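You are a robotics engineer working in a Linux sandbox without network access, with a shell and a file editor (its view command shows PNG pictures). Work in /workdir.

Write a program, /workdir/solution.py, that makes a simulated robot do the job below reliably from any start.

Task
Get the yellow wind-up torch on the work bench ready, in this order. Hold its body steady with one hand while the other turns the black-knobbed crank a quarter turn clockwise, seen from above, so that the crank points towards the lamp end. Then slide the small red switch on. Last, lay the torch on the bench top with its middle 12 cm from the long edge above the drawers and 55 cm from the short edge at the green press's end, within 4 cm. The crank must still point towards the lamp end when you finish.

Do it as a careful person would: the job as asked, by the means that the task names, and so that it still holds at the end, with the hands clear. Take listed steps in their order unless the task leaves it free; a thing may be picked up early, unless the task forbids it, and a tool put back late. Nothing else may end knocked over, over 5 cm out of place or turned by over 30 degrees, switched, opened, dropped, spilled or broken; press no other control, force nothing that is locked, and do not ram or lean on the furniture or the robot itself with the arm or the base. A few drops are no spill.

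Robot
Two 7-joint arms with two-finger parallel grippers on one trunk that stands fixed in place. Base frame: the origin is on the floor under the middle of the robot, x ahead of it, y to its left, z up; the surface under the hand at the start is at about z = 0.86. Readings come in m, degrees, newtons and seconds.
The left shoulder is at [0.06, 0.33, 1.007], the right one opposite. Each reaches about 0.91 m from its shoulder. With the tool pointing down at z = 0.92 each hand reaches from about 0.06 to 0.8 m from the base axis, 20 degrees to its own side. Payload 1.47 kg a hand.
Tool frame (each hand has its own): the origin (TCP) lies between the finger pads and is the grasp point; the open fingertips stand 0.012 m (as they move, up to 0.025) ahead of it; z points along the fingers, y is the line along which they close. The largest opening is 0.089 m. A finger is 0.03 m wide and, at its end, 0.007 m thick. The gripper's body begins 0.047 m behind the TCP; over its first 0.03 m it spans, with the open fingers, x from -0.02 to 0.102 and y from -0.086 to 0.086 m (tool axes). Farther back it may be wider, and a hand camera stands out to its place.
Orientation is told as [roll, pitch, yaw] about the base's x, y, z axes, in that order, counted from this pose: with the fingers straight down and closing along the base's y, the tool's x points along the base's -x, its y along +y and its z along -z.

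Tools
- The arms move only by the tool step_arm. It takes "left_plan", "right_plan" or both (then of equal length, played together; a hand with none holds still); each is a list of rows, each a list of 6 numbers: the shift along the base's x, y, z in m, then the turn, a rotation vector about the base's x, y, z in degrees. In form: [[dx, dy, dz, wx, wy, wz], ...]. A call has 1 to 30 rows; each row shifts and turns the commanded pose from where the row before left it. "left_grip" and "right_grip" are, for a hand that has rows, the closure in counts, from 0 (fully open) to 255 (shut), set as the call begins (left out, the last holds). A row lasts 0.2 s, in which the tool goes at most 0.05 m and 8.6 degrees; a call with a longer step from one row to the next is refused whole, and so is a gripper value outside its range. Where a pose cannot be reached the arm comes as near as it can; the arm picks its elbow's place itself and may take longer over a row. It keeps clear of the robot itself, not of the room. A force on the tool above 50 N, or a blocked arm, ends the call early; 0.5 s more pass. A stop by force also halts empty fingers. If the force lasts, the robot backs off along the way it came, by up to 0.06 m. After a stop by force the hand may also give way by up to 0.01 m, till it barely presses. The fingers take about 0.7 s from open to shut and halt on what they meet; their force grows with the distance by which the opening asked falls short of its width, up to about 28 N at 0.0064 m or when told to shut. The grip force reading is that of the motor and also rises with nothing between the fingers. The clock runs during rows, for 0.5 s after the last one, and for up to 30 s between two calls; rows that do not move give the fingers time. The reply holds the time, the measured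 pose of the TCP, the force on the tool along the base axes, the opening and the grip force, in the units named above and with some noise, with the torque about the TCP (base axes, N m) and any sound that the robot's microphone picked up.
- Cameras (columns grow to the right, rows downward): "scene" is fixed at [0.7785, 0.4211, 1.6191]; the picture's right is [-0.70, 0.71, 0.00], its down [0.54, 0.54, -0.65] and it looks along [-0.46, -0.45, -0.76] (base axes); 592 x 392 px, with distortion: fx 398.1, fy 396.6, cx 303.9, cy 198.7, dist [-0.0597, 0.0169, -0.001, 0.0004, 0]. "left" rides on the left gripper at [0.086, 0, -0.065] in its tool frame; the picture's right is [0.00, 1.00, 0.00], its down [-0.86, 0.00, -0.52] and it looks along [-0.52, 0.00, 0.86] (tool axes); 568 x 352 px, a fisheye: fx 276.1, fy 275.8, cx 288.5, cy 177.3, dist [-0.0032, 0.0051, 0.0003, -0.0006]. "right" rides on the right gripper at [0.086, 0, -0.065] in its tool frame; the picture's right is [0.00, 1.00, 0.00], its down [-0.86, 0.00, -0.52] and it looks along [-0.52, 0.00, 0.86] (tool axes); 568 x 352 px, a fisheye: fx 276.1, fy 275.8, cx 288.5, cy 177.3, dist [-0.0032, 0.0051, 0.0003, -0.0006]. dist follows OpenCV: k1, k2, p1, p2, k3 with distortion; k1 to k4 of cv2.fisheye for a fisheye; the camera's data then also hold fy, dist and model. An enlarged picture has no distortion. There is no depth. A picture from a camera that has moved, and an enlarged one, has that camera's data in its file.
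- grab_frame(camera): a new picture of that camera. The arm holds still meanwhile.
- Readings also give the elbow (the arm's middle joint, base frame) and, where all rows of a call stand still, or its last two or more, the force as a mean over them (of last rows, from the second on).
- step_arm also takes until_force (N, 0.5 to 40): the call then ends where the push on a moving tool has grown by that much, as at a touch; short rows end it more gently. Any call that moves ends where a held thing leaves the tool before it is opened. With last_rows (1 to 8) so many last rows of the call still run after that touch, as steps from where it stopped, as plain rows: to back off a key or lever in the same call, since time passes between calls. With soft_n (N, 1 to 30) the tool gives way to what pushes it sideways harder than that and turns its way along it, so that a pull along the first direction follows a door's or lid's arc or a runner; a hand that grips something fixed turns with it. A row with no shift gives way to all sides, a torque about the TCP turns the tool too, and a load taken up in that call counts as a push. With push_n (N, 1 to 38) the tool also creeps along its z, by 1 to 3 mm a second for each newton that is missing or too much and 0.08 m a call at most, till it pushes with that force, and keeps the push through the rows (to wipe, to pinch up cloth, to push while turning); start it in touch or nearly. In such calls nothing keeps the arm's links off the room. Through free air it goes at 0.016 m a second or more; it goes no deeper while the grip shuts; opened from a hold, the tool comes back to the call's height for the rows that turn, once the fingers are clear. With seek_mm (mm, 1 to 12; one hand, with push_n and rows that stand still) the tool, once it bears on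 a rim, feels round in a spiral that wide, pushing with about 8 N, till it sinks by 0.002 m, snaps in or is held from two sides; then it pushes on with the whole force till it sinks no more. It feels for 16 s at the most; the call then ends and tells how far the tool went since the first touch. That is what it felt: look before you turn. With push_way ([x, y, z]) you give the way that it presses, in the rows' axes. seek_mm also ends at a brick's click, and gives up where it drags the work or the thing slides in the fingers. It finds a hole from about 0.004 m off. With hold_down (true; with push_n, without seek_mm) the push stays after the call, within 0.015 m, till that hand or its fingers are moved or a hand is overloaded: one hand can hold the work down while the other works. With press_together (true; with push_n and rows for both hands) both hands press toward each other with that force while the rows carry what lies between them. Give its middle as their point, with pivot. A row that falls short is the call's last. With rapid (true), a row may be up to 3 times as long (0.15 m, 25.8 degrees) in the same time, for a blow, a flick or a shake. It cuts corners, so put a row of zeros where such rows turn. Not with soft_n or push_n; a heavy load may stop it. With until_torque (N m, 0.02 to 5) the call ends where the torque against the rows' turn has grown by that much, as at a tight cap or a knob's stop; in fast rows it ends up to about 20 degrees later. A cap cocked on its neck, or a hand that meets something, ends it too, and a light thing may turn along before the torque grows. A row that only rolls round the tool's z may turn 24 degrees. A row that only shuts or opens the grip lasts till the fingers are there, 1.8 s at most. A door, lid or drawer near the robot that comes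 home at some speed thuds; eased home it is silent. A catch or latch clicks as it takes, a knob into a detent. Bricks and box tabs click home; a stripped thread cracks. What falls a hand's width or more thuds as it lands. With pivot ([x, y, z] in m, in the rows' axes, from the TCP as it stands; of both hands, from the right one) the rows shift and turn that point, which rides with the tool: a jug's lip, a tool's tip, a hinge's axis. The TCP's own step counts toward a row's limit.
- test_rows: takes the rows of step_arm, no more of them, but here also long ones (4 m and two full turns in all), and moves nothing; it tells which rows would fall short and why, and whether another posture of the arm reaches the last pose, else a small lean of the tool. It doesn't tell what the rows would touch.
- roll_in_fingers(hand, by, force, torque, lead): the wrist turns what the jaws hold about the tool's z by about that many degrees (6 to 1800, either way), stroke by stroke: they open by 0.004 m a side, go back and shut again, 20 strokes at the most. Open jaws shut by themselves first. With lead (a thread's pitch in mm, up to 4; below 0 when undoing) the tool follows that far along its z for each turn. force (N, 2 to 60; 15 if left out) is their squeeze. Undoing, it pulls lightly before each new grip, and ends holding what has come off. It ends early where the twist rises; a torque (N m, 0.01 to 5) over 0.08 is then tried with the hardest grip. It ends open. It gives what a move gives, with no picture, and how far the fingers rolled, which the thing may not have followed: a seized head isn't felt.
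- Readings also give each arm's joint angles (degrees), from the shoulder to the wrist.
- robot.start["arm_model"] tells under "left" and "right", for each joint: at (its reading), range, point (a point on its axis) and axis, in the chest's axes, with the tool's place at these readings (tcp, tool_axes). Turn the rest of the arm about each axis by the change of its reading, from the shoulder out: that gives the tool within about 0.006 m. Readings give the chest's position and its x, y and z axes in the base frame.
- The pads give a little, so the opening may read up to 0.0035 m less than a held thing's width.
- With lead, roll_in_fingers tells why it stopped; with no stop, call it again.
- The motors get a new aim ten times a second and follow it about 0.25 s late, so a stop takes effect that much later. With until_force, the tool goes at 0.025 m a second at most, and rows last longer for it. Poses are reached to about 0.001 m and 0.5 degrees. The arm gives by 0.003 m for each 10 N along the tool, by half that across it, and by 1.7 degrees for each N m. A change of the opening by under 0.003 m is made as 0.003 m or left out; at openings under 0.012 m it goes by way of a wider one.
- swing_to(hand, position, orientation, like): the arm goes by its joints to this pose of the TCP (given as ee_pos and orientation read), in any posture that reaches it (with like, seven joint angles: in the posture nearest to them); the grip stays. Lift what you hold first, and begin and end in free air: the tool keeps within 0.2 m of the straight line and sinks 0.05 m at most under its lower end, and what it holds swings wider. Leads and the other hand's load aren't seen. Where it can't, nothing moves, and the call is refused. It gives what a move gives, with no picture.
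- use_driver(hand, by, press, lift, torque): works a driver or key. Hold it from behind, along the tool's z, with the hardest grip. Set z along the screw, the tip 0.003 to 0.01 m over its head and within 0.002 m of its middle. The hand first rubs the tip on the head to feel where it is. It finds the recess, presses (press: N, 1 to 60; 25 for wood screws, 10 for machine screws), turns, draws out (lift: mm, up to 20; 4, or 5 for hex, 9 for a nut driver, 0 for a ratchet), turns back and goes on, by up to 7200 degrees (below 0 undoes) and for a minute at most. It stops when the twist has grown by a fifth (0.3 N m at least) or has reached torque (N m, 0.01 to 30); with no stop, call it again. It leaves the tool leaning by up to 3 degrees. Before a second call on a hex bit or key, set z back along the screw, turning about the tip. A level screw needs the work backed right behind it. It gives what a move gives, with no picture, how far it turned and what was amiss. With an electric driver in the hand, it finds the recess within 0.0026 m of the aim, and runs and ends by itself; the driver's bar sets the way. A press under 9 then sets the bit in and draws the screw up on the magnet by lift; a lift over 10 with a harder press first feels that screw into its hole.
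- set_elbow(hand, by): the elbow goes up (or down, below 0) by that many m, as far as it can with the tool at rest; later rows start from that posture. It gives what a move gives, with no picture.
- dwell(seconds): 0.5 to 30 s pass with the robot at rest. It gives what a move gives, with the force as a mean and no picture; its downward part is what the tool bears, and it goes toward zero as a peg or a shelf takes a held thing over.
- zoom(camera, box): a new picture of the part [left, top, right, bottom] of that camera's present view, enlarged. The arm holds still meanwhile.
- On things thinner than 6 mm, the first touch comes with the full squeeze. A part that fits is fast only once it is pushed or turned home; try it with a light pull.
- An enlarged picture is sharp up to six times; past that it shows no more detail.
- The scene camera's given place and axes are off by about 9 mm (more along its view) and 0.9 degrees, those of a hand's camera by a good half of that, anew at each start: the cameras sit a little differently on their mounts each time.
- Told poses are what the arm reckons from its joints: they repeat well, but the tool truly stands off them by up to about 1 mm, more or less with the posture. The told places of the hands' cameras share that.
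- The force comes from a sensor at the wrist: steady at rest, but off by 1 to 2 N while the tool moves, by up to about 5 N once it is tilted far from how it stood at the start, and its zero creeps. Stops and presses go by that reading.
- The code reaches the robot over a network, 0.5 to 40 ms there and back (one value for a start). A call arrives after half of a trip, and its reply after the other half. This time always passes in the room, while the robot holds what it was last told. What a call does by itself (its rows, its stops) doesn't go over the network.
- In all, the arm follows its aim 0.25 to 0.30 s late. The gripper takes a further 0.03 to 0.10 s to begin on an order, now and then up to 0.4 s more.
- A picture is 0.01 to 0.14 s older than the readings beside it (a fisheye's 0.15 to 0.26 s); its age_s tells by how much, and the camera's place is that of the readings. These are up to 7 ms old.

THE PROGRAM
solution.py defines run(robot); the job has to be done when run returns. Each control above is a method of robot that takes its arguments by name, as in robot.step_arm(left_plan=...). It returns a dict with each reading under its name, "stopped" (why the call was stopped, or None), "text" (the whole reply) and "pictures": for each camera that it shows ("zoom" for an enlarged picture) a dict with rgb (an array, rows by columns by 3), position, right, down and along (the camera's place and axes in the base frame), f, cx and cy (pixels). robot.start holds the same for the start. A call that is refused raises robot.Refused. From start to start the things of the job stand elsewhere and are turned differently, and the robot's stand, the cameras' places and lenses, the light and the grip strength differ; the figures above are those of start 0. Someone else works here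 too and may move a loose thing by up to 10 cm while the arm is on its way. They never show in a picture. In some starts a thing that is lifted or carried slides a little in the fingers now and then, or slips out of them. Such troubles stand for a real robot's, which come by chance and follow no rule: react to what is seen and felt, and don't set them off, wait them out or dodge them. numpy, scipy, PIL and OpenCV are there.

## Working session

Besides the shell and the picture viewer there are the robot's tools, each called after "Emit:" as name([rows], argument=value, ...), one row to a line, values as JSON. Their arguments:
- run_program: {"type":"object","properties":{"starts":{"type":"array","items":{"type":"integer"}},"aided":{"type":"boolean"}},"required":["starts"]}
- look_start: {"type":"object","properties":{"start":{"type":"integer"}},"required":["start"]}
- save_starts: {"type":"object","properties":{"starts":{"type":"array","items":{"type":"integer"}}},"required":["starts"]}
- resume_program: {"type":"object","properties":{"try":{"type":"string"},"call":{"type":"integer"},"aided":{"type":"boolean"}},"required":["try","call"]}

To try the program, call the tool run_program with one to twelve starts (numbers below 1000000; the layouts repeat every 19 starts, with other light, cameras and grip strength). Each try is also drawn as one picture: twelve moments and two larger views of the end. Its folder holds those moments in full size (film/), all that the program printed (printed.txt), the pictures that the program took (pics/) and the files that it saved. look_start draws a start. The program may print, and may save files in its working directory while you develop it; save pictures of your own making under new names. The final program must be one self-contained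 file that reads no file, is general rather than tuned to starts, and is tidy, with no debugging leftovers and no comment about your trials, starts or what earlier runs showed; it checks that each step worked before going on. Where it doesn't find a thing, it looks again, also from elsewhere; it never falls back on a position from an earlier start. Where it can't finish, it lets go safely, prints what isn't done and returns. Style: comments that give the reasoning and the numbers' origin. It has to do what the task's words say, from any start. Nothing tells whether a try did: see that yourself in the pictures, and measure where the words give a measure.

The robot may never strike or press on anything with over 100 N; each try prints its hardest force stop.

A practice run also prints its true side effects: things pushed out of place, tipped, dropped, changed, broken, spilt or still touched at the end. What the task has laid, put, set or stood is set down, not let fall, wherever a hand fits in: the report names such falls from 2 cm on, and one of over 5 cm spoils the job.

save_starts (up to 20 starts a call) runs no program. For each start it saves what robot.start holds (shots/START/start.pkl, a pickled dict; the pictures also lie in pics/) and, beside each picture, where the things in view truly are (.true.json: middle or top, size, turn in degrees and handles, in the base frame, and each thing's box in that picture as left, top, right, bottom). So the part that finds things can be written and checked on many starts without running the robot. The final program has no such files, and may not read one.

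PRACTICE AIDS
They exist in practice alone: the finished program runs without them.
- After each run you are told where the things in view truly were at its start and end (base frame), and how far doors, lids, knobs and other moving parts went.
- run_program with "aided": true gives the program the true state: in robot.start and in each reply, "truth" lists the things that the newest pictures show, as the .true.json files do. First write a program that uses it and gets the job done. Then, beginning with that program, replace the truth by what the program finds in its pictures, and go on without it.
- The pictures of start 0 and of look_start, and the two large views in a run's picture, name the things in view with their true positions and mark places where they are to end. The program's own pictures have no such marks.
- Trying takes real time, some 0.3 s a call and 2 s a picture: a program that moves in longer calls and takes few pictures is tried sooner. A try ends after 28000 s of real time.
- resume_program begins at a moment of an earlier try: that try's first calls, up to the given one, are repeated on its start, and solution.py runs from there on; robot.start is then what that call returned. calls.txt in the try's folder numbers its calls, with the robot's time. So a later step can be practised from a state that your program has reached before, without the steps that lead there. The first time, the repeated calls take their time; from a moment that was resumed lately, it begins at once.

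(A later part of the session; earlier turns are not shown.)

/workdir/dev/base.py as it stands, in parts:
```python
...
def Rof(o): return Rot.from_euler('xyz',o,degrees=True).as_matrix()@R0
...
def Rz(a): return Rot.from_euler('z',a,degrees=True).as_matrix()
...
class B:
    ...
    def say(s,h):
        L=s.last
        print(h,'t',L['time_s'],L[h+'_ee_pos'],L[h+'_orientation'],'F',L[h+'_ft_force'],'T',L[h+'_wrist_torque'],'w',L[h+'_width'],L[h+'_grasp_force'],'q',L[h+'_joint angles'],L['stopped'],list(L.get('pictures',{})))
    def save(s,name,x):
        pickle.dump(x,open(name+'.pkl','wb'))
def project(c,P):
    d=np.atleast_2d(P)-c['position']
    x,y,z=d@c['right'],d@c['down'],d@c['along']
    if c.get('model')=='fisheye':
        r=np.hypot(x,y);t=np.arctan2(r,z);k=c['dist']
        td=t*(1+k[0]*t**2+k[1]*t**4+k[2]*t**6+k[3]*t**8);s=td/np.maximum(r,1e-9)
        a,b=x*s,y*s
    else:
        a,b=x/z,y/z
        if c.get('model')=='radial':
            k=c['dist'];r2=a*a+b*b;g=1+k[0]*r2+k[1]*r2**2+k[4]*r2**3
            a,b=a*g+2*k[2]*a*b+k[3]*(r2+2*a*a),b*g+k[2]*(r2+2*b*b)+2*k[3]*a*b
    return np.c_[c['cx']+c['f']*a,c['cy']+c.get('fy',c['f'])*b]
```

View /workdir/view/tiles.png

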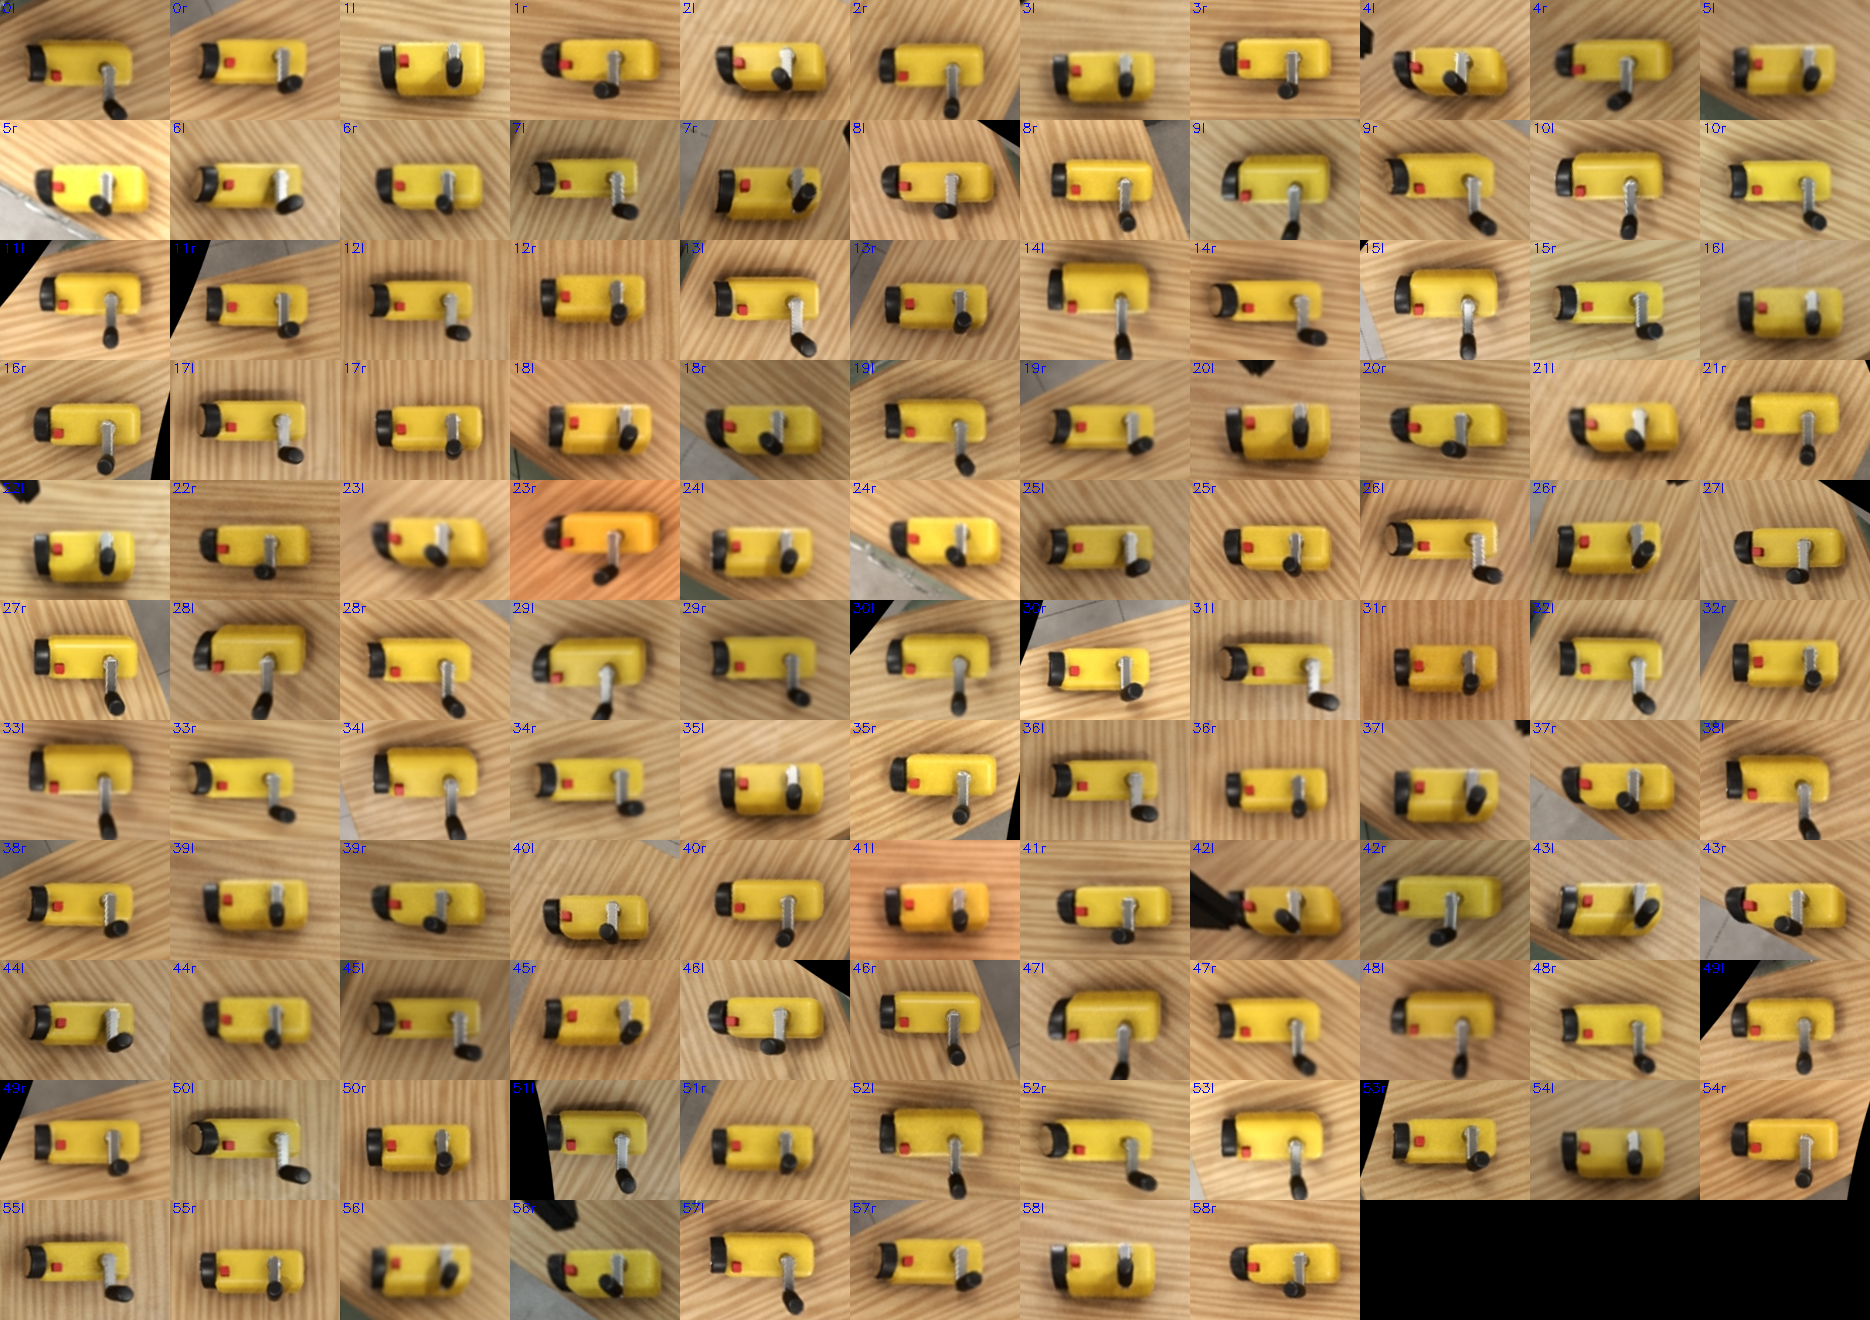

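```bash
cd /workdir; cat dev/base.py > solution.py; cat >> solution.py <<'E'
def run(robot):
    b=B(robot)
    T={t['name']:t for t in robot.start['truth']}
    c=np.array(T['wind-up torch']['centre']); yaw=T['wind-up torch']['yaw']
    shots=[]
    def path(h,p,ang):
        p0=np.array(b.last[h+'_ee_pos']); a0=np.array(b.last[h+'_orientation'],float)
        lo=-45 if h=='left' else -315
        a0[2]=(a0[2]-lo)%360+lo
        p=np.array(p);ang=np.array(ang,float)
        n=int(max(1,np.ceil(np.linalg.norm(p-p0)/0.04),np.ceil(np.linalg.norm(ang-a0)/7.5)))
        rows=[]
        for k in range(n):
            Ra,Rb=Rof(a0+(ang-a0)*k/n),Rof(a0+(ang-a0)*(k+1)/n)
            rows.append([float(v) for v in np.r_[(p-p0)/n,Rot.from_matrix(Rb@Ra.T).as_rotvec(degrees=True)]])
        rows+=[[0]*6]*3
        while rows:
            b.last=robot.step_arm(**{h+'_plan':rows[:30]}); rows=rows[30:]
        b.say(h)
    def view(h,hy,pitch,dist=0.21):
        R=Rof([0,pitch,hy])
        along=R@np.array([-0.40,0,0.9165]); campos=c+[0,0,0.02]-along*dist
        path(h,campos-R@np.array([0.086,0,-0.065]),[0,pitch,hy])
        g=robot.grab_frame(camera=h); cam=g['pictures'][h]
        u=project(cam,c+[0,0,0.02])[0];half=120
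        z=robot.zoom(camera=h,box=[int(u[0]-half),int(max(0,u[1]-half)),int(u[0]+half),int(u[1]+half)])
        shots.append(dict(hand=h,ori=b.last[h+'_orientation'],pos=b.last[h+'_ee_pos'],full=cam,zoom=z['pictures']['zoom']))
    path('right',[0.3,-0.35,1.2],[0,0,0])
    for hy,pitch in [(0,0),(0,30),(90,30),(90,-15),(180,0),(180,25),(260,0)]: view('left',hy,pitch)
    path('left',[0.3,0.35,1.2],[0,0,90])
    for hy,pitch in [(0,0),(0,30),(-90,30),(-90,-15),(-180,0),(-180,25),(-270,0)]: view('right',hy,pitch)
    b.save('shots',(T,shots))
E
```

```text
(no output)
```

Emit:
run_program(starts=[23,5,56,13], aided=true)

```text
start 23: the program ran to its end; ended at 50 s after 44 calls; force stops 0; side effects: none; picture: runs/006_start23/film.png
truly, at the start (base frame, m): wind-up torch middle [0.5, -0.007, 0.883], turned -176.0 degrees; torch crank middle [0.47, 0.017, 0.917], turned to 0.0 degrees (shut 0.0, open 360.0); torch switch middle [0.534, 0.004, 0.904], slid to -0.0 (shut 0.0, open 0.012); bench top top [0.958, 0.527, 0.86], turned 45.0 degrees
truly, at the end (base frame, m): wind-up torch middle [0.5, -0.007, 0.883], turned -176.0 degrees; torch crank middle [0.47, 0.017, 0.917], turned to 0.0 degrees (shut 0.0, open 360.0); torch switch middle [0.534, 0.004, 0.904], slid to -0.0 (shut 0.0, open 0.012); soap scrap middle [0.721, 0.0, 0.868], turned 37.0 degrees; soap scrap middle [0.757, 0.035, 0.868], turned 45.0 degrees; soap scrap dish middle [0.757, 0.035, 0.867], turned -132.0 degrees; bench far right top drawer middle [0.498, -0.032, 0.706], slid to 0.0 (shut 0.0, open 0.347); soap scrap middle [0.792, 0.071, 0.868], turned 53.0 degrees; press ram middle [0.838, -0.216, 1.039], slid to -0.0 (shut 0.0, open 0.08); tape cassette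 middle [0.873, -0.004, 0.87], turned -135.0 degrees; kitchen scale tare button middle [0.593, -0.388, 0.879], slid to -0.0 (shut 0.0, open 0.002)
truly, parts that move: torch crank turns from 0 (shut) to 360 (open) degrees: 0 at the start, 0 to 0 on the way, 0 at the end; torch switch slides from 0 (shut) to 12 (open) mm: -0 at the start, -0 to -0 on the way, -0 at the end; kitchen scale tare button slides from 0 (shut) to 2 (open) mm: -0 at the start, -0 to -0 on the way, -0 at the end; bench far right top drawer slides from 0 (shut) to 347 (open) mm: 0 at the start, 0 to 0 on the way, 0 at the end; press ram slides from 0 (shut) to 80 (open) mm: -0 at the start, -0 to -0 on the way, -0 at the end; soap press lever turns from 0 (shut) to 85 (open) degrees: -0 at the start, -0 to -0 on the way, -0 at the end; print button slides from 0 (shut) to 3 (open) mm: -0 at the start, -0 to -0 on the way, -0 at the end
.5, -159.9] None []
left t 5.6 [0.502, -0.0074, 1.0298] [0.1, 0.0, 0.0] F [-0.1, 0.0, 0.0] T [0.0, -0.01, 0.0] w 0.089 0.1 q [66.0, 18.2, -34.7, 86.9, 10.4, 78.2, -149.5] None []
left t 7.2 [0.5459, -0.0059, 1.0171] [-0.2, 20.9, -0.2] F [-0.6, -0.3, 0.4] T [0.04, -0.1, -0.01] w 0.089 0.0 q [35.4, 56.1, -25.8, 24.1, 31.8, 120.4, -151.5] None []
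left t 11.0 [0.4999, 0.0587, 1.012] [0.2, 30.1, 90.2] F [0.3, -1.3, 1.0] T [0.25, 0.05, -0.02] w 0.089 0.1 q [59.0, -0.9, -37.4, 116.3, 33.0, 57.3, -84.8] None []
left t 13.6 [0.5, -0.0382, 1.027] [0.1, -14.8, 90.0] F [-0.4, 0.7, -0.4] T [-0.1, -0.05, -0.01] w 0.089 0.1 q [65.3, 33.7, -33.3, 64.9, 5.8, 94.8, -54.7] None []
left t 17.4 [0.4979, -0.0067, 1.0309] [0.0, -0.3, 179.8] F [0.0, -0.1, 0.0] T [0.01, 0.0, 0.01] w 0.089 0.1 q [77.0, 20.8, -48.8, 87.1, 16.0, 79.5, 26.8] None []
left t 19.4 [0.4438, -0.0065, 1.0174] [-0.1, 24.9, -179.8] F [-0.3, 0.4, 0.3] T [-0.04, -0.02, -0.01] w 0.089 0.0 q [100.8, -8.8, -50.5, 120.4, -32.8, 53.0, 67.3] None []
left t 23.0 [0.4999, -0.0093, 1.0308] [0.1, 0.0, -100.0] F [-0.4, 0.1, -0.1] T [-0.02, -0.05, 0.01] w 0.089 0.1 q [81.9, 23.8, -56.0, 86.5, 19.8, 80.2, 104.8] None []
left t 28.8 [0.3001, 0.3499, 1.2005] [0.2, 0.0, 89.8] F [0.1, -0.1, -0.2] T [0.01, 0.01, 0.01] w 0.089 0.0 q [98.4, -66.2, -27.8, 104.5, -35.6, 133.2, -29.8] None []
right t 32.1 [0.502, -0.0071, 1.0305] [-0.1, -0.1, 0.0] F [-0.1, 0.1, -0.3] T [-0.02, -0.01, 0.0] w 0.089 0.0 q [50.1, 14.1, -16.2, 89.5, 3.9, 77.0, -146.5] None []
right t 33.7 [0.5481, -0.0076, 1.0172] [0.0, 22.2, -0.2] F [0.1, -0.3, 0.3] T [0.02, -0.01, -0.01] w 0.089 0.0 q [30.9, 55.0, -10.6, 24.8, 20.0, 120.1, -149.5] None []
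right t 37.5 [0.4999, -0.0725, 1.0127] [0.1, 30.1, -89.7] F [0.8, 0.3, -0.2] T [-0.02, 0.1, 0.06] w 0.089 0.0 q [33.9, -1.7, -14.0, 117.2, 33.3, 58.1, -86.8] None []
right t 40.1 [0.4994, 0.0245, 1.0256] [-0.1, -15.0, -90.1] F [-0.3, 0.0, -0.3] T [-0.01, -0.04, 0.0] w 0.089 0.0 q [50.7, 28.0, -10.3, 69.3, -6.3, 93.1, -48.6] None []
right t 43.9 [0.4985, -0.0068, 1.0312] [0.1, -0.2, -179.9] F [-0.1, -0.2, -0.1] T [0.03, -0.01, 0.0] w 0.089 0.1 q [53.3, 14.0, -19.7, 89.7, 4.8, 77.3, 33.0] None []
right t 45.9 [0.4444, -0.0075, 1.0177] [0.2, 25.1, 180.0] F [0.1, 0.1, 0.3] T [-0.02, 0.04, -0.02] w 0.089 0.2 q [61.0, -7.8, -13.9, 123.1, -26.6, 49.9, 61.8] None []
right t 49.7 [0.5008, -0.0046, 1.0306] [-0.1, 0.1, 90.0] F [0.1, -0.2, -0.1] T [0.03, 0.0, 0.01] w 0.089 0.1 q [55.9, 14.7, -22.8, 89.3, 5.7, 77.2, 122.6] None []

start 5: the program ran to its end; ended at 50 s after 44 calls; force stops 0; side effects: none; picture: runs/006_start5/film.png
truly, at the start (base frame, m): wind-up torch middle [0.482, 0.088, 0.883], turned -107.0 degrees; torch crank middle [0.449, 0.069, 0.917], turned to 0.0 degrees (shut 0.0, open 360.0); torch switch middle [0.484, 0.124, 0.904], slid to -0.0 (shut 0.0, open 0.012); bench top top [0.994, 0.491, 0.86], turned 45.0 degrees
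truly, at the end (base frame, m): wind-up torch middle [0.482, 0.088, 0.883], turned -107.0 degrees; torch crank middle [0.449, 0.069, 0.917], turned to 0.0 degrees (shut 0.0, open 360.0); torch switch middle [0.484, 0.124, 0.904], slid to -0.0 (shut 0.0, open 0.012); bench top top [0.994, 0.491, 0.86], turned 45.0 degrees; soap scrap middle [0.757, -0.036, 0.868], turned 37.0 degrees; soap scrap middle [0.792, 0.0, 0.868], turned 45.0 degrees; soap scrap dish middle [0.792, 0.0, 0.867], turned -132.0 degrees; bench far right top drawer middle [0.534, -0.067, 0.706], slid to 0.0 (shut 0.0, open 0.347); soap scrap middle [0.827, 0.035, 0.868], turned 53.0 degrees
truly, parts that move: torch crank turns from 0 (shut) to 360 (open) degrees: 0 at the start, 0 to 0 on the way, 0 at the end; torch switch slides from 0 (shut) to 12 (open) mm: -0 at the start, -0 to -0 on the way, -0 at the end; bench far right top drawer slides from 0 (shut) to 347 (open) mm: 0 at the start, 0 to 0 on the way, 0 at the end
10.7, -162.5] None []
left t 5.5 [0.484, 0.0882, 1.0295] [0.0, 0.0, 0.0] F [0.2, 0.2, 0.2] T [-0.03, 0.03, 0.0] w 0.0888 0.1 q [72.7, 2.5, -43.8, 104.5, 1.8, 73.7, -151.7] None []
left t 7.6 [0.5471, 0.0872, 1.0129] [-0.1, 30.0, -0.3] F [-0.3, 0.3, 0.0] T [-0.03, -0.03, 0.0] w 0.0888 0.1 q [33.3, 51.6, -35.7, 37.0, 35.1, 125.7, -164.7] None []
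left t 11.4 [0.4829, 0.1535, 1.0126] [0.3, 29.9, 90.2] F [-0.1, 0.4, -0.2] T [-0.07, -0.03, 0.03] w 0.0888 0.1 q [61.8, -13.2, -48.2, 124.2, 22.5, 59.4, -86.8] None []
left t 13.8 [0.4813, 0.057, 1.0265] [-0.3, -14.7, 89.9] F [-0.3, 0.2, 0.0] T [-0.03, -0.02, -0.02] w 0.0888 0.0 q [69.3, 14.1, -35.5, 92.0, -4.2, 84.5, -55.4] None []
left t 17.6 [0.4797, 0.0885, 1.0305] [0.3, -0.3, -179.9] F [0.0, 0.3, 0.0] T [-0.05, -0.01, 0.0] w 0.0888 0.1 q [69.3, 1.5, -40.0, 105.1, 1.4, 73.9, 29.0] None []
left t 19.6 [0.4274, 0.0878, 1.0178] [0.1, 25.0, -179.7] F [-0.2, 0.6, -0.2] T [-0.1, -0.05, -0.02] w 0.0888 0.1 q [71.0, -23.9, -27.7, 135.4, -36.0, 52.4, 63.0] None []
left t 23.2 [0.4807, 0.0864, 1.0308] [-0.4, 0.1, -100.4] F [-0.2, 0.4, -0.2] T [-0.06, -0.04, 0.01] w 0.0888 0.1 q [60.9, 2.1, -31.4, 104.2, 1.1, 74.4, 108.8] None []
left t 29.1 [0.299, 0.3515, 1.201] [0.3, -0.2, 90.2] F [0.0, 0.1, 0.1] T [-0.01, -0.01, 0.01] w 0.0888 0.1 q [85.6, -60.4, -29.2, 105.9, -31.7, 126.8, -39.9] None []
right t 32.8 [0.4843, 0.0887, 1.0307] [0.1, 0.1, -0.1] F [0.3, 0.2, -0.2] T [-0.02, 0.04, -0.01] w 0.0888 0.0 q [47.8, 24.7, -4.4, 73.9, 1.9, 81.5, -136.4] None []
right t 34.1 [0.5152, 0.0876, 1.0205] [-0.1, 14.7, 0.1] F [0.3, 0.2, -0.2] T [-0.04, 0.03, 0.01] w 0.0888 0.0 q [37.9, 54.7, 2.8, 24.5, 7.5, 112.1, -138.3] None []
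right t 37.9 [0.4817, 0.0223, 1.013] [-0.1, 30.2, -90.1] F [0.0, 0.4, -0.1] T [-0.03, -0.02, 0.0] w 0.0888 0.0 q [32.6, 2.6, -1.2, 113.2, 33.0, 52.3, -76.3] None []
right t 40.8 [0.4809, 0.1182, 1.026] [0.0, -15.1, -90.1] F [0.2, 0.1, 0.1] T [-0.01, 0.03, -0.02] w 0.0888 0.0 q [51.8, 52.8, -3.0, 27.2, -7.8, 111.5, -42.3] None []
right t 44.6 [0.48, 0.0895, 1.0305] [0.1, -0.1, -179.8] F [0.0, 0.3, -0.2] T [-0.04, 0.0, 0.0] w 0.0888 0.2 q [57.0, 25.0, -16.5, 74.4, 6.9, 81.7, 40.8] None []
right t 46.6 [0.4262, 0.0874, 1.0178] [0.0, 25.1, -179.8] F [0.4, 0.4, 0.1] T [-0.03, 0.06, -0.04] w 0.0888 0.1 q [72.0, 4.5, -16.8, 109.4, -23.9, 53.9, 67.3] None []
right t 50.4 [0.4824, 0.0904, 1.0311] [0.2, 0.0, 89.7] F [-0.1, 0.3, 0.0] T [-0.04, -0.02, -0.01] w 0.0888 0.0 q [63.7, 26.8, -26.6, 73.3, 11.8, 82.7, 128.4] None []

start 56: the program ran to its end; ended at 50 s after 44 calls; force stops 0; side effects: none; picture: runs/006_start56/film.png
truly, at the start (base frame, m): wind-up torch middle [0.478, 0.137, 0.883], turned -100.0 degrees; torch crank middle [0.448, 0.115, 0.917], turned to 0.0 degrees (shut 0.0, open 360.0); torch switch middle [0.476, 0.174, 0.904], slid to -0.0 (shut 0.0, open 0.012); bench top top [0.958, 0.527, 0.86], turned 45.0 degrees
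truly, at the end (base frame, m): wind-up torch middle [0.478, 0.137, 0.883], turned -100.0 degrees; torch crank middle [0.448, 0.115, 0.917], turned to 0.0 degrees (shut 0.0, open 360.0); torch switch middle [0.476, 0.174, 0.904], slid to -0.0 (shut 0.0, open 0.012); bench top top [0.958, 0.527, 0.86], turned 45.0 degrees; soap scrap middle [0.721, 0.0, 0.868], turned 37.0 degrees; soap scrap middle [0.757, 0.035, 0.868], turned 45.0 degrees; soap scrap dish middle [0.757, 0.035, 0.867], turned -132.0 degrees; soap scrap middle [0.792, 0.071, 0.868], turned 53.0 degrees; bench far right top drawer middle [0.498, -0.032, 0.706], slid to 0.0 (shut 0.0, open 0.347); spent battery box middle [0.891, 0.184, 0.882], turned -139.0 degrees
truly, parts that move: torch crank turns from 0 (shut) to 360 (open) degrees: 0 at the start, 0 to 0 on the way, 0 at the end; torch switch slides from 0 (shut) to 12 (open) mm: -0 at the start, -0 to -0 on the way, -0 at the end; kitchen scale tare button slides from 0 (shut) to 2 (open) mm: -0 at the start, -0 to -0 on the way, -0 at the end; bench far right top drawer slides from 0 (shut) to 347 (open) mm: 0 at the start, 0 to 0 on the way, 0 at the end
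 None []
left t 5.6 [0.4798, 0.1368, 1.0304] [-0.1, -0.1, -0.1] F [-0.2, -0.3, -0.1] T [0.05, -0.03, 0.01] w 0.0888 0.0 q [104.2, -13.7, -72.8, 109.9, -13.5, 74.5, -144.6] None []
left t 7.8 [0.5433, 0.1368, 1.0127] [0.1, 30.0, 0.2] F [0.1, -0.1, 0.3] T [0.02, -0.01, -0.01] w 0.0888 0.1 q [170.3, -49.2, -122.7, 53.7, -21.7, 117.9, -141.8] None []
left t 11.5 [0.4786, 0.2029, 1.0125] [-0.2, 30.0, 89.8] F [-0.2, -0.1, 0.0] T [0.01, -0.02, 0.01] w 0.0888 0.0 q [120.3, 18.8, -124.9, 123.0, 46.5, 77.5, -111.2] None []
left t 14.1 [0.4776, 0.1056, 1.0269] [0.1, -14.8, 90.0] F [-0.1, -0.1, 0.2] T [0.02, -0.02, 0.0] w 0.0888 0.0 q [105.0, 36.8, -92.1, 99.0, 22.3, 86.4, -80.8] None []
left t 18.0 [0.4767, 0.1368, 1.0301] [0.1, -0.2, -179.9] F [0.1, -0.2, -0.1] T [0.02, 0.01, 0.0] w 0.0888 0.1 q [103.6, 49.6, -108.4, 106.9, 46.4, 92.6, -11.1] None []
left t 20.0 [0.4221, 0.1372, 1.0182] [0.0, 25.0, -179.9] F [0.1, -0.3, 0.0] T [0.06, 0.02, 0.03] w 0.0888 0.0 q [131.8, 72.7, -123.1, 138.1, 59.7, 73.0, -14.3] None []
left t 23.6 [0.4772, 0.1348, 1.03] [0.1, 0.2, -100.2] F [0.0, -0.3, -0.1] T [0.04, -0.01, 0.0] w 0.0888 0.0 q [97.0, 63.7, -113.9, 105.3, 57.3, 103.3, 61.8] None []
left t 29.5 [0.2998, 0.3509, 1.2002] [-0.3, 0.0, 90.3] F [0.3, -0.3, 0.0] T [0.05, 0.04, 0.01] w 0.0888 0.0 q [137.8, 41.9, -162.3, 110.1, 12.6, 109.8, -114.1] None []
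right t 33.4 [0.48, 0.1362, 1.0301] [0.1, 0.0, -0.1] F [0.3, -0.3, -0.4] T [0.06, 0.04, 0.0] w 0.0888 0.1 q [50.0, 33.1, -3.4, 61.0, 1.9, 85.8, -132.9] None []
right t 34.5 [0.4985, 0.1353, 1.0242] [0.2, 9.0, 0.1] F [0.4, -0.4, -0.8] T [0.04, 0.07, 0.0] w 0.0888 0.1 q [43.9, 54.0, 0.5, 25.5, 6.2, 106.8, -134.4] None []
right t 38.4 [0.4772, 0.0707, 1.0122] [-0.2, 30.2, -90.0] F [0.2, -0.2, 0.1] T [0.02, 0.03, 0.02] w 0.0888 0.0 q [37.8, 7.0, -1.4, 108.6, 32.3, 50.3, -71.5] None []
right t 40.4 [0.4782, 0.1531, 1.0241] [0.3, -8.1, -90.3] F [-0.1, -0.2, -0.1] T [0.03, -0.01, 0.0] w 0.0888 0.0 q [52.9, 52.3, -5.6, 28.5, -1.1, 105.3, -40.7] None []
right t 44.2 [0.4749, 0.137, 1.0311] [-0.3, 0.1, -179.7] F [0.2, -0.1, -0.3] T [0.02, 0.04, 0.0] w 0.0888 0.0 q [58.4, 32.8, -16.2, 62.5, 8.9, 85.5, 43.7] None []
right t 46.3 [0.4231, 0.1373, 1.0176] [-0.1, 25.0, 179.7] F [0.4, -0.3, -0.2] T [0.04, 0.03, 0.01] w 0.0888 0.1 q [77.5, 12.8, -20.4, 99.4, -20.0, 56.5, 67.6] None []
right t 50.1 [0.4771, 0.1385, 1.0304] [-0.1, 0.1, 90.4] F [0.0, -0.3, -0.3] T [0.05, 0.0, 0.0] w 0.0888 0.1 q [65.6, 35.8, -29.4, 60.4, 16.6, 87.5, 129.9] None []

start 13: the program ran to its end; ended at 49 s after 44 calls; force stops 0; side effects: none; picture: runs/006_start13/film.png
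truly, at the start (base frame, m): wind-up torch middle [0.314, -0.082, 0.883], turned -19.0 degrees; torch crank middle [0.331, -0.116, 0.917], turned to 0.0 degrees (shut 0.0, open 360.0); torch switch middle [0.278, -0.078, 0.904], slid to -0.0 (shut 0.0, open 0.012); bench top top [0.923, 0.491, 0.86], turned 45.0 degrees; kitchen scale tare button middle [0.558, -0.424, 0.879], slid to -0.0 (shut 0.0, open 0.002)
truly, at the end (base frame, m): wind-up torch middle [0.314, -0.082, 0.883], turned -19.0 degrees; torch crank middle [0.331, -0.116, 0.917], turned to 0.0 degrees (shut 0.0, open 360.0); torch switch middle [0.278, -0.078, 0.904], slid to -0.0 (shut 0.0, open 0.012); bench top top [0.923, 0.491, 0.86], turned 45.0 degrees; soap scrap middle [0.686, -0.036, 0.868], turned 37.0 degrees; soap scrap middle [0.721, 0.0, 0.868], turned 45.0 degrees; soap scrap dish middle [0.721, 0.0, 0.867], turned -132.0 degrees; kitchen scale tare button middle [0.558, -0.424, 0.879], slid to -0.0 (shut 0.0, open 0.002)
truly, parts that move: torch crank turns from 0 (shut) to 360 (open) degrees: 0 at the start, 0 to 0 on the way, 0 at the end; torch switch slides from 0 (shut) to 12 (open) mm: -0 at the start, -0 to -0 on the way, -0 at the end; kitchen scale tare button slides from 0 (shut) to 2 (open) mm: -0 at the start, -0 to -0 on the way, -0 at the end; bench far right top drawer slides from 0 (shut) to 347 (open) mm: 0 at the start, 0 to 0 on the way, 0 at the end
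, 117.3, -145.8] None []
left t 3.9 [0.316, -0.0822, 1.0301] [0.0, 0.0, 0.0] F [0.0, -0.1, 0.0] T [0.01, 0.0, 0.01] w 0.0889 0.0 q [46.8, 1.3, 11.5, 105.0, -0.3, 73.8, -121.7] None []
left t 6.0 [0.3791, -0.0816, 1.0131] [0.2, 29.9, -0.1] F [0.1, 0.1, -0.1] T [0.0, 0.01, 0.0] w 0.0889 0.1 q [36.6, 28.0, 8.4, 72.9, 16.8, 101.0, -135.3] None []
left t 9.8 [0.3145, -0.0167, 1.0116] [0.0, 30.2, 90.1] F [0.1, 0.1, 0.0] T [0.0, 0.01, 0.0] w 0.0889 0.1 q [34.4, -24.3, 10.2, 140.9, 35.9, 46.5, -66.8] None []
left t 12.5 [0.3143, -0.1137, 1.0265] [-0.4, -15.2, 90.2] F [0.0, 0.0, 0.1] T [0.01, 0.01, 0.0] w 0.0889 0.1 q [40.4, 20.7, 29.6, 81.5, -15.7, 94.6, -19.5] None []
left t 16.3 [0.3112, -0.0827, 1.0307] [0.3, 0.0, 179.9] F [0.0, 0.0, 0.0] T [0.01, 0.0, 0.01] w 0.0889 0.1 q [36.2, 0.6, 22.5, 105.9, -0.1, 73.3, 58.6] None []
left t 18.4 [0.2587, -0.0815, 1.0172] [0.1, 25.0, -179.9] F [0.3, 0.0, 0.0] T [0.01, 0.03, 0.01] w 0.0889 0.0 q [40.5, -11.7, 31.9, 123.8, -20.5, 59.8, 81.8] None []
left t 22.0 [0.3138, -0.0838, 1.0303] [-0.2, 0.1, -100.3] F [-0.1, 0.0, 0.1] T [0.01, -0.01, 0.0] w 0.0889 0.1 q [32.0, 1.6, 26.8, 104.8, -0.7, 74.0, 138.7] None []
left t 27.8 [0.2997, 0.3511, 1.2001] [-0.2, -0.2, 90.2] F [0.0, -0.1, 0.0] T [0.02, 0.0, 0.0] w 0.0889 0.1 q [54.7, -47.9, -25.5, 109.0, -20.8, 114.5, -61.8] None []
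right t 30.6 [0.316, -0.0818, 1.0302] [0.0, 0.0, 0.0] F [0.2, 0.3, 0.5] T [-0.05, 0.02, 0.0] w 0.0889 0.0 q [74.5, -26.6, -25.0, 129.4, -11.3, 75.4, -125.2] None []
right t 32.6 [0.3799, -0.0824, 1.0123] [0.1, 29.9, 0.1] F [-3.1, -0.8, 1.6] T [0.1, -0.53, -0.06] w 0.0889 0.0 q [70.2, 10.2, -45.1, 100.1, 19.1, 100.5, -157.5] None []
right t 36.5 [0.3137, -0.1476, 1.0122] [-0.1, 30.2, -90.0] F [-1.5, 1.0, -1.0] T [-0.05, -0.19, -0.11] w 0.0889 0.0 q [44.4, -47.9, -22.2, 153.2, 12.3, 58.7, -68.2] None []
right t 39.1 [0.3129, -0.051, 1.0271] [0.3, -14.9, -90.4] F [0.7, 0.3, 1.1] T [-0.01, 0.11, -0.04] w 0.0889 0.1 q [46.1, -10.1, 6.8, 116.6, -8.0, 85.4, -35.5] None []
right t 42.9 [0.3122, -0.0818, 1.0308] [-0.1, -0.2, -179.9] F [-0.2, 0.4, -0.2] T [-0.07, -0.03, 0.0] w 0.0889 0.1 q [34.3, -24.5, 8.4, 129.9, 3.8, 74.6, 40.8] None []
right t 45.0 [0.2581, -0.0824, 1.0177] [0.1, 24.9, 180.0] F [2.6, 1.3, -1.0] T [-0.18, 0.29, -0.09] w 0.0889 0.1 q [36.5, -47.4, 23.5, 150.5, -3.7, 59.8, 56.6] None []
right t 48.8 [0.3142, -0.0797, 1.0307] [-0.1, 0.1, 90.2] F [0.0, 0.5, 0.1] T [-0.08, 0.0, 0.0] w 0.0889 0.1 q [9.3, -27.7, 28.9, 129.2, 13.3, 75.9, 121.8] None []
```

```bash
cd /workdir; cat > dev/fitdims.py <<'E'
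import pickle,cv2,numpy as np,sys
sys.path.insert(0,'dev')
from base import *
from scipy.optimize import least_squares
from scipy.ndimage import map_coordinates
np.set_printoptions(precision=2,suppress=True,linewidth=170)
k=np.arange(300)+0.5
D=np.c_[np.sqrt(1-(1-2*k/300)**2)*np.cos(k*2.399963),np.sqrt(1-(1-2*k/300)**2)*np.sin(k*2.399963),1-2*k/300]
def box(c,h,r): return np.array(c)+np.sign(D)*(np.array(h)-r)+r*D
def cyl(c,axis,R,h,r):
    a=np.eye(3)[axis];rad=D-np.outer(D@a,a);rad/=np.linalg.norm(rad,axis=1)[:,None]
    return np.array(c)+np.outer(np.sign(D@a)*(h-r),a)+rad*(R-r)+r*D
dims=dict(b0=-52.5,b1=67.5,bw=26,bh=40,br=9,r0=-67.5,rR=22,rz=23,rr=2,sx=-36,sy=-8,shx=5,shy=5,sz=48,kR=10.5,kz0=57,kz1=79,kr=3,px=27.5,arm=40)
names=list(dims)
def parts(v):
    d=dict(zip(names,v/1000))
    return dict(body=box([(d['b0']+d['b1'])/2,0,d['bh']/2],[(d['b1']-d['b0'])/2,d['bw'],d['bh']/2],d['br']),
      ring=cyl([(d['r0']-0.0495)/2,0,d['rz']],0,d['rR'],(-0.0495-d['r0'])/2,d['rr']),
      switch=box([d['sx'],d['sy'],(0.04+d['sz'])/2],[d['shx'],d['shy'],(d['sz']-0.04)/2],0.001),
      knob=cyl([d['px'],-d['arm'],(d['kz0']+d['kz1'])/2],2,d['kR'],(d['kz1']-d['kz0'])/2,d['kr']),
      arm=box([d['px'],-d['arm']/2,0.055],[0.007,d['arm']/2+0.007,0.003],0.001))
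def corrected(v,e):
    c=dict(v['zoom']);R=Rof(v['ori']);Q=Rot.from_rotvec(R@np.radians(e[3:])).as_matrix()
    c['position']=c['position']+R@e[:3]/1000
    for a in('right','down','along'): c[a]=Q@c[a]
    return c
runs=[pickle.load(open(f'runs/006_start{n}/shots.pkl','rb')) for n in (23,5,56,13)]
views=[]
for i,(T,S) in enumerate(runs):
    for v in S:
        v['run']=i;f=cv2.GaussianBlur(v['zoom']['rgb'].astype(np.float32),(0,0),1.0);s=f.sum(2)+20
        dk=-f.max(2)/np.median(f.max(2))
        v['ch']=dict(body=(f[...,1]-f[...,2])/s/0.13,switch=(f[...,0]-f[...,1])/s/0.3,knob=dk/0.6,ring=dk/0.6);views.append(v)
nd=len(names)
x=np.r_[list(dims.values()),np.concatenate([np.r_[np.array(T['wind-up torch']['centre'][:2])*1000,T['wind-up torch']['yaw'],np.zeros(12)] for T,S in runs])];x0=x.copy()
def world(x,i,P): 
    p=x[nd+15*i:]; return P@Rz(p[2]).T+[p[0]/1000,p[1]/1000,0.86]
def cam(x,v): return corrected(v,x[nd+15*v['run']+(3 if v['hand']=='left' else 9):][:6])
def edges(x,L):
    P=parts(x[:nd]);out=[]
    for v in views:
        c=cam(x,v);U={n:project(c,world(x,v['run'],p)) for n,p in P.items()}
        H={n:cv2.convexHull(u.astype(np.float32),returnPoints=False)[:,0] for n,u in U.items()}
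        ppm=c['f']/210
        for n,N,hide in [('body',60,['ring','switch','knob','arm']),('ring',24,['body','knob','switch']),('switch',16,['knob','arm','ring']),('knob',20,['ring','arm'])]:
            a=H[n];b=np.roll(a,-1);seg=U[n][b]-U[n][a];ln=np.linalg.norm(seg,axis=1);cum=np.r_[0,np.cumsum(ln)]
            s=(np.arange(N)+.5)/N*cum[-1];j=np.searchsorted(cum,s)-1;t=(s-cum[j])/ln[j]
            u=U[n][a[j]]+t[:,None]*seg[j];nr=np.c_[seg[j,1],-seg[j,0]]/ln[j,None]
            nr*=np.sign(np.sum(nr*(u-U[n].mean(0)),1))[:,None]
            ok=np.array([all(cv2.pointPolygonTest(U[m][H[m]].astype(np.float32),tuple(map(float,q)),True)<-1.5*ppm for m in hide) for q in u])
            ts=np.arange(-L*ppm-1,L*ppm+1,0.25);Q=u[:,None]+ts[None,:,None]*nr[:,None]
            g=lambda Q: map_coordinates(v['ch'][n],[Q[...,1],Q[...,0]],order=1,mode='nearest')
            dr=g(Q-nr[:,None]*0.7*ppm)-g(Q+nr[:,None]*0.7*ppm)
            m=dr.argmax(1);ok&=(dr.max(1)>0.2)&(m>0)&(m<len(ts)-1)
            out.append((v,n,a[j][ok],b[j][ok],t[ok],(u+ts[m][:,None]*nr)[ok],nr[ok],ppm))
    return out
def res(x,E,prior=True):
    P=parts(x[:nd]);r=[];C={id(v):cam(x,v) for v in views}
    for v,n,a,b,t,q,nr,ppm in E:
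        c=C[id(v)];ua=project(c,world(x,v['run'],P[n][a])) if len(a) else np.zeros((0,2));ub=project(c,world(x,v['run'],P[n][b])) if len(a) else ua
        r.append(np.sum((ua+(ub-ua)*t[:,None]-q)*nr,1)/ppm)
    if not prior: return r
    sig=np.r_[np.ones(nd)*5,np.tile(np.r_[0.3,0.3,0.5,[4,4,4,.5,.5,.5]*2],4)]
    return np.r_[np.concatenate(r),(x-x0)/sig*0.5]
for L in (10,6,3,2,1.5):
    E=edges(x,L);s=least_squares(res,x,args=(E,),loss='cauchy',f_scale=max(0.5,L/5),max_nfev=8,x_scale='jac');x=s.x
    print(L,np.median(np.abs(s.fun)),{n:round(float(a),1) for n,a in zip(names,x)})
print((x-x0)[nd:].reshape(4,15))
r=res(x,E,False)
print(np.array([np.sqrt(np.mean(np.minimum(np.concatenate(r[4*i:4*i+4])**2,4))) for i in range(len(views))]).reshape(4,14))
ims=[]
for v in views[0:14:2]+views[14:56:5]:
    im=v['zoom']['rgb'].copy();c=cam(x,v)
    for n,p in parts(x[:nd]).items(): cv2.polylines(im,[(cv2.convexHull(project(c,world(x,v['run'],p)).astype(np.float32))*16).astype(np.int32)],True,(0,255,255),1,cv2.LINE_AA,4)
    ims.append(im[50:520,50:520])
cv2.imwrite('view/fit.png',np.vstack([np.hstack(ims[j:j+4]) for j in range(0,16,4)])[...,::-1])
E
time python3 dev/fitdims.py
```

```text
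10 0.6398412054841802 {'b0': -53.7, 'b1': 69.1, 'bw': 26.5, 'bh': 40.6, 'br': 13.8, 'r0': -67.8, 'rR': 22.7, 'rz': 24.6, 'rr': 2.6, 'sx': -36.1, 'sy': -8.3, 'shx': 5.5, 'shy': 5.5, 'sz': 48.9, 'kR': 9.8, 'kz0': 51.9, 'kz1': 82.0, 'kr': 7.8, 'px': 28.2, 'arm': 41.1}
6 0.5477035766410612 {'b0': -54.8, 'b1': 71.5, 'bw': 27.4, 'bh': 40.0, 'br': 13.4, 'r0': -69.9, 'rR': 23.5, 'rz': 23.6, 'rr': 2.2, 'sx': -37.0, 'sy': -8.5, 'shx': 5.8, 'shy': 5.9, 'sz': 48.8, 'kR': 10.3, 'kz0': 54.8, 'kz1': 81.2, 'kr': 5.0, 'px': 29.4, 'arm': 42.3}
3 0.4660790402622038 {'b0': -54.7, 'b1': 71.4, 'bw': 27.5, 'bh': 39.8, 'br': 13.4, 'r0': -70.7, 'rR': 23.7, 'rz': 23.0, 'rr': 2.7, 'sx': -37.5, 'sy': -8.6, 'shx': 5.9, 'shy': 5.9, 'sz': 48.4, 'kR': 10.3, 'kz0': 55.2, 'kz1': 80.5, 'kr': 4.1, 'px': 29.2, 'arm': 42.4}
2 0.4165938956485504 {'b0': -54.6, 'b1': 71.1, 'bw': 27.4, 'bh': 39.8, 'br': 13.3, 'r0': -70.8, 'rR': 23.6, 'rz': 22.9, 'rr': 3.0, 'sx': -37.5, 'sy': -8.6, 'shx': 5.9, 'shy': 6.0, 'sz': 48.3, 'kR': 10.3, 'kz0': 54.7, 'kz1': 80.3, 'kr': 4.0, 'px': 29.1, 'arm': 42.3}
1.5 0.377266007974819 {'b0': -54.5, 'b1': 70.7, 'bw': 27.3, 'bh': 40.1, 'br': 13.4, 'r0': -70.6, 'rR': 23.5, 'rz': 23.0, 'rr': 3.2, 'sx': -37.4, 'sy': -8.5, 'shx': 5.9, 'shy': 5.9, 'sz': 48.4, 'kR': 10.2, 'kz0': 54.4, 'kz1': 80.4, 'kr': 4.2, 'px': 28.9, 'arm': 42.1}
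[[ -0.39  -0.55   0.23   4.56   4.94  -6.35   0.65   0.02   0.2    7.     2.27  -6.86  -0.31  -0.87  -0.27]
 [ -0.39   0.03   0.07   5.18  -0.67 -11.75  -0.07  -0.12   0.03  -1.76   0.04  -4.2   -0.48   0.11  -0.19]
 [  0.12   0.15  -0.41  13.76   0.15 -18.34   0.18  -0.44   0.34  -2.79   2.8   -9.13  -0.68   0.12   1.09]
 [ -0.89  -0.55  -0.15   7.21  -0.36  -3.75  -0.08   0.02  -0.01   8.8   -1.99  -9.53  -0.06  -0.14   0.02]]
[[1.53 1.04 0.97 0.31 0.78 0.57 1.29 0.67 0.8  0.2  0.62 0.37 0.37 0.53]
 [0.51 0.58 0.27 0.65 0.52 0.26 0.37 0.58 1.15 0.41 0.81 1.31 0.91 1.08]
 [0.55 0.39 0.39 0.41 0.5  0.27 0.54 0.86 0.84 0.65 0.71 0.7  0.95 0.86]
 [0.78 0.54 0.58 0.38 0.74 0.73 0.74 0.67 0.75 0.44 0.9  0.78 0.57 0.62]]
real	1m7.519s
user	1m10.336s
sys	0m0.628s
```

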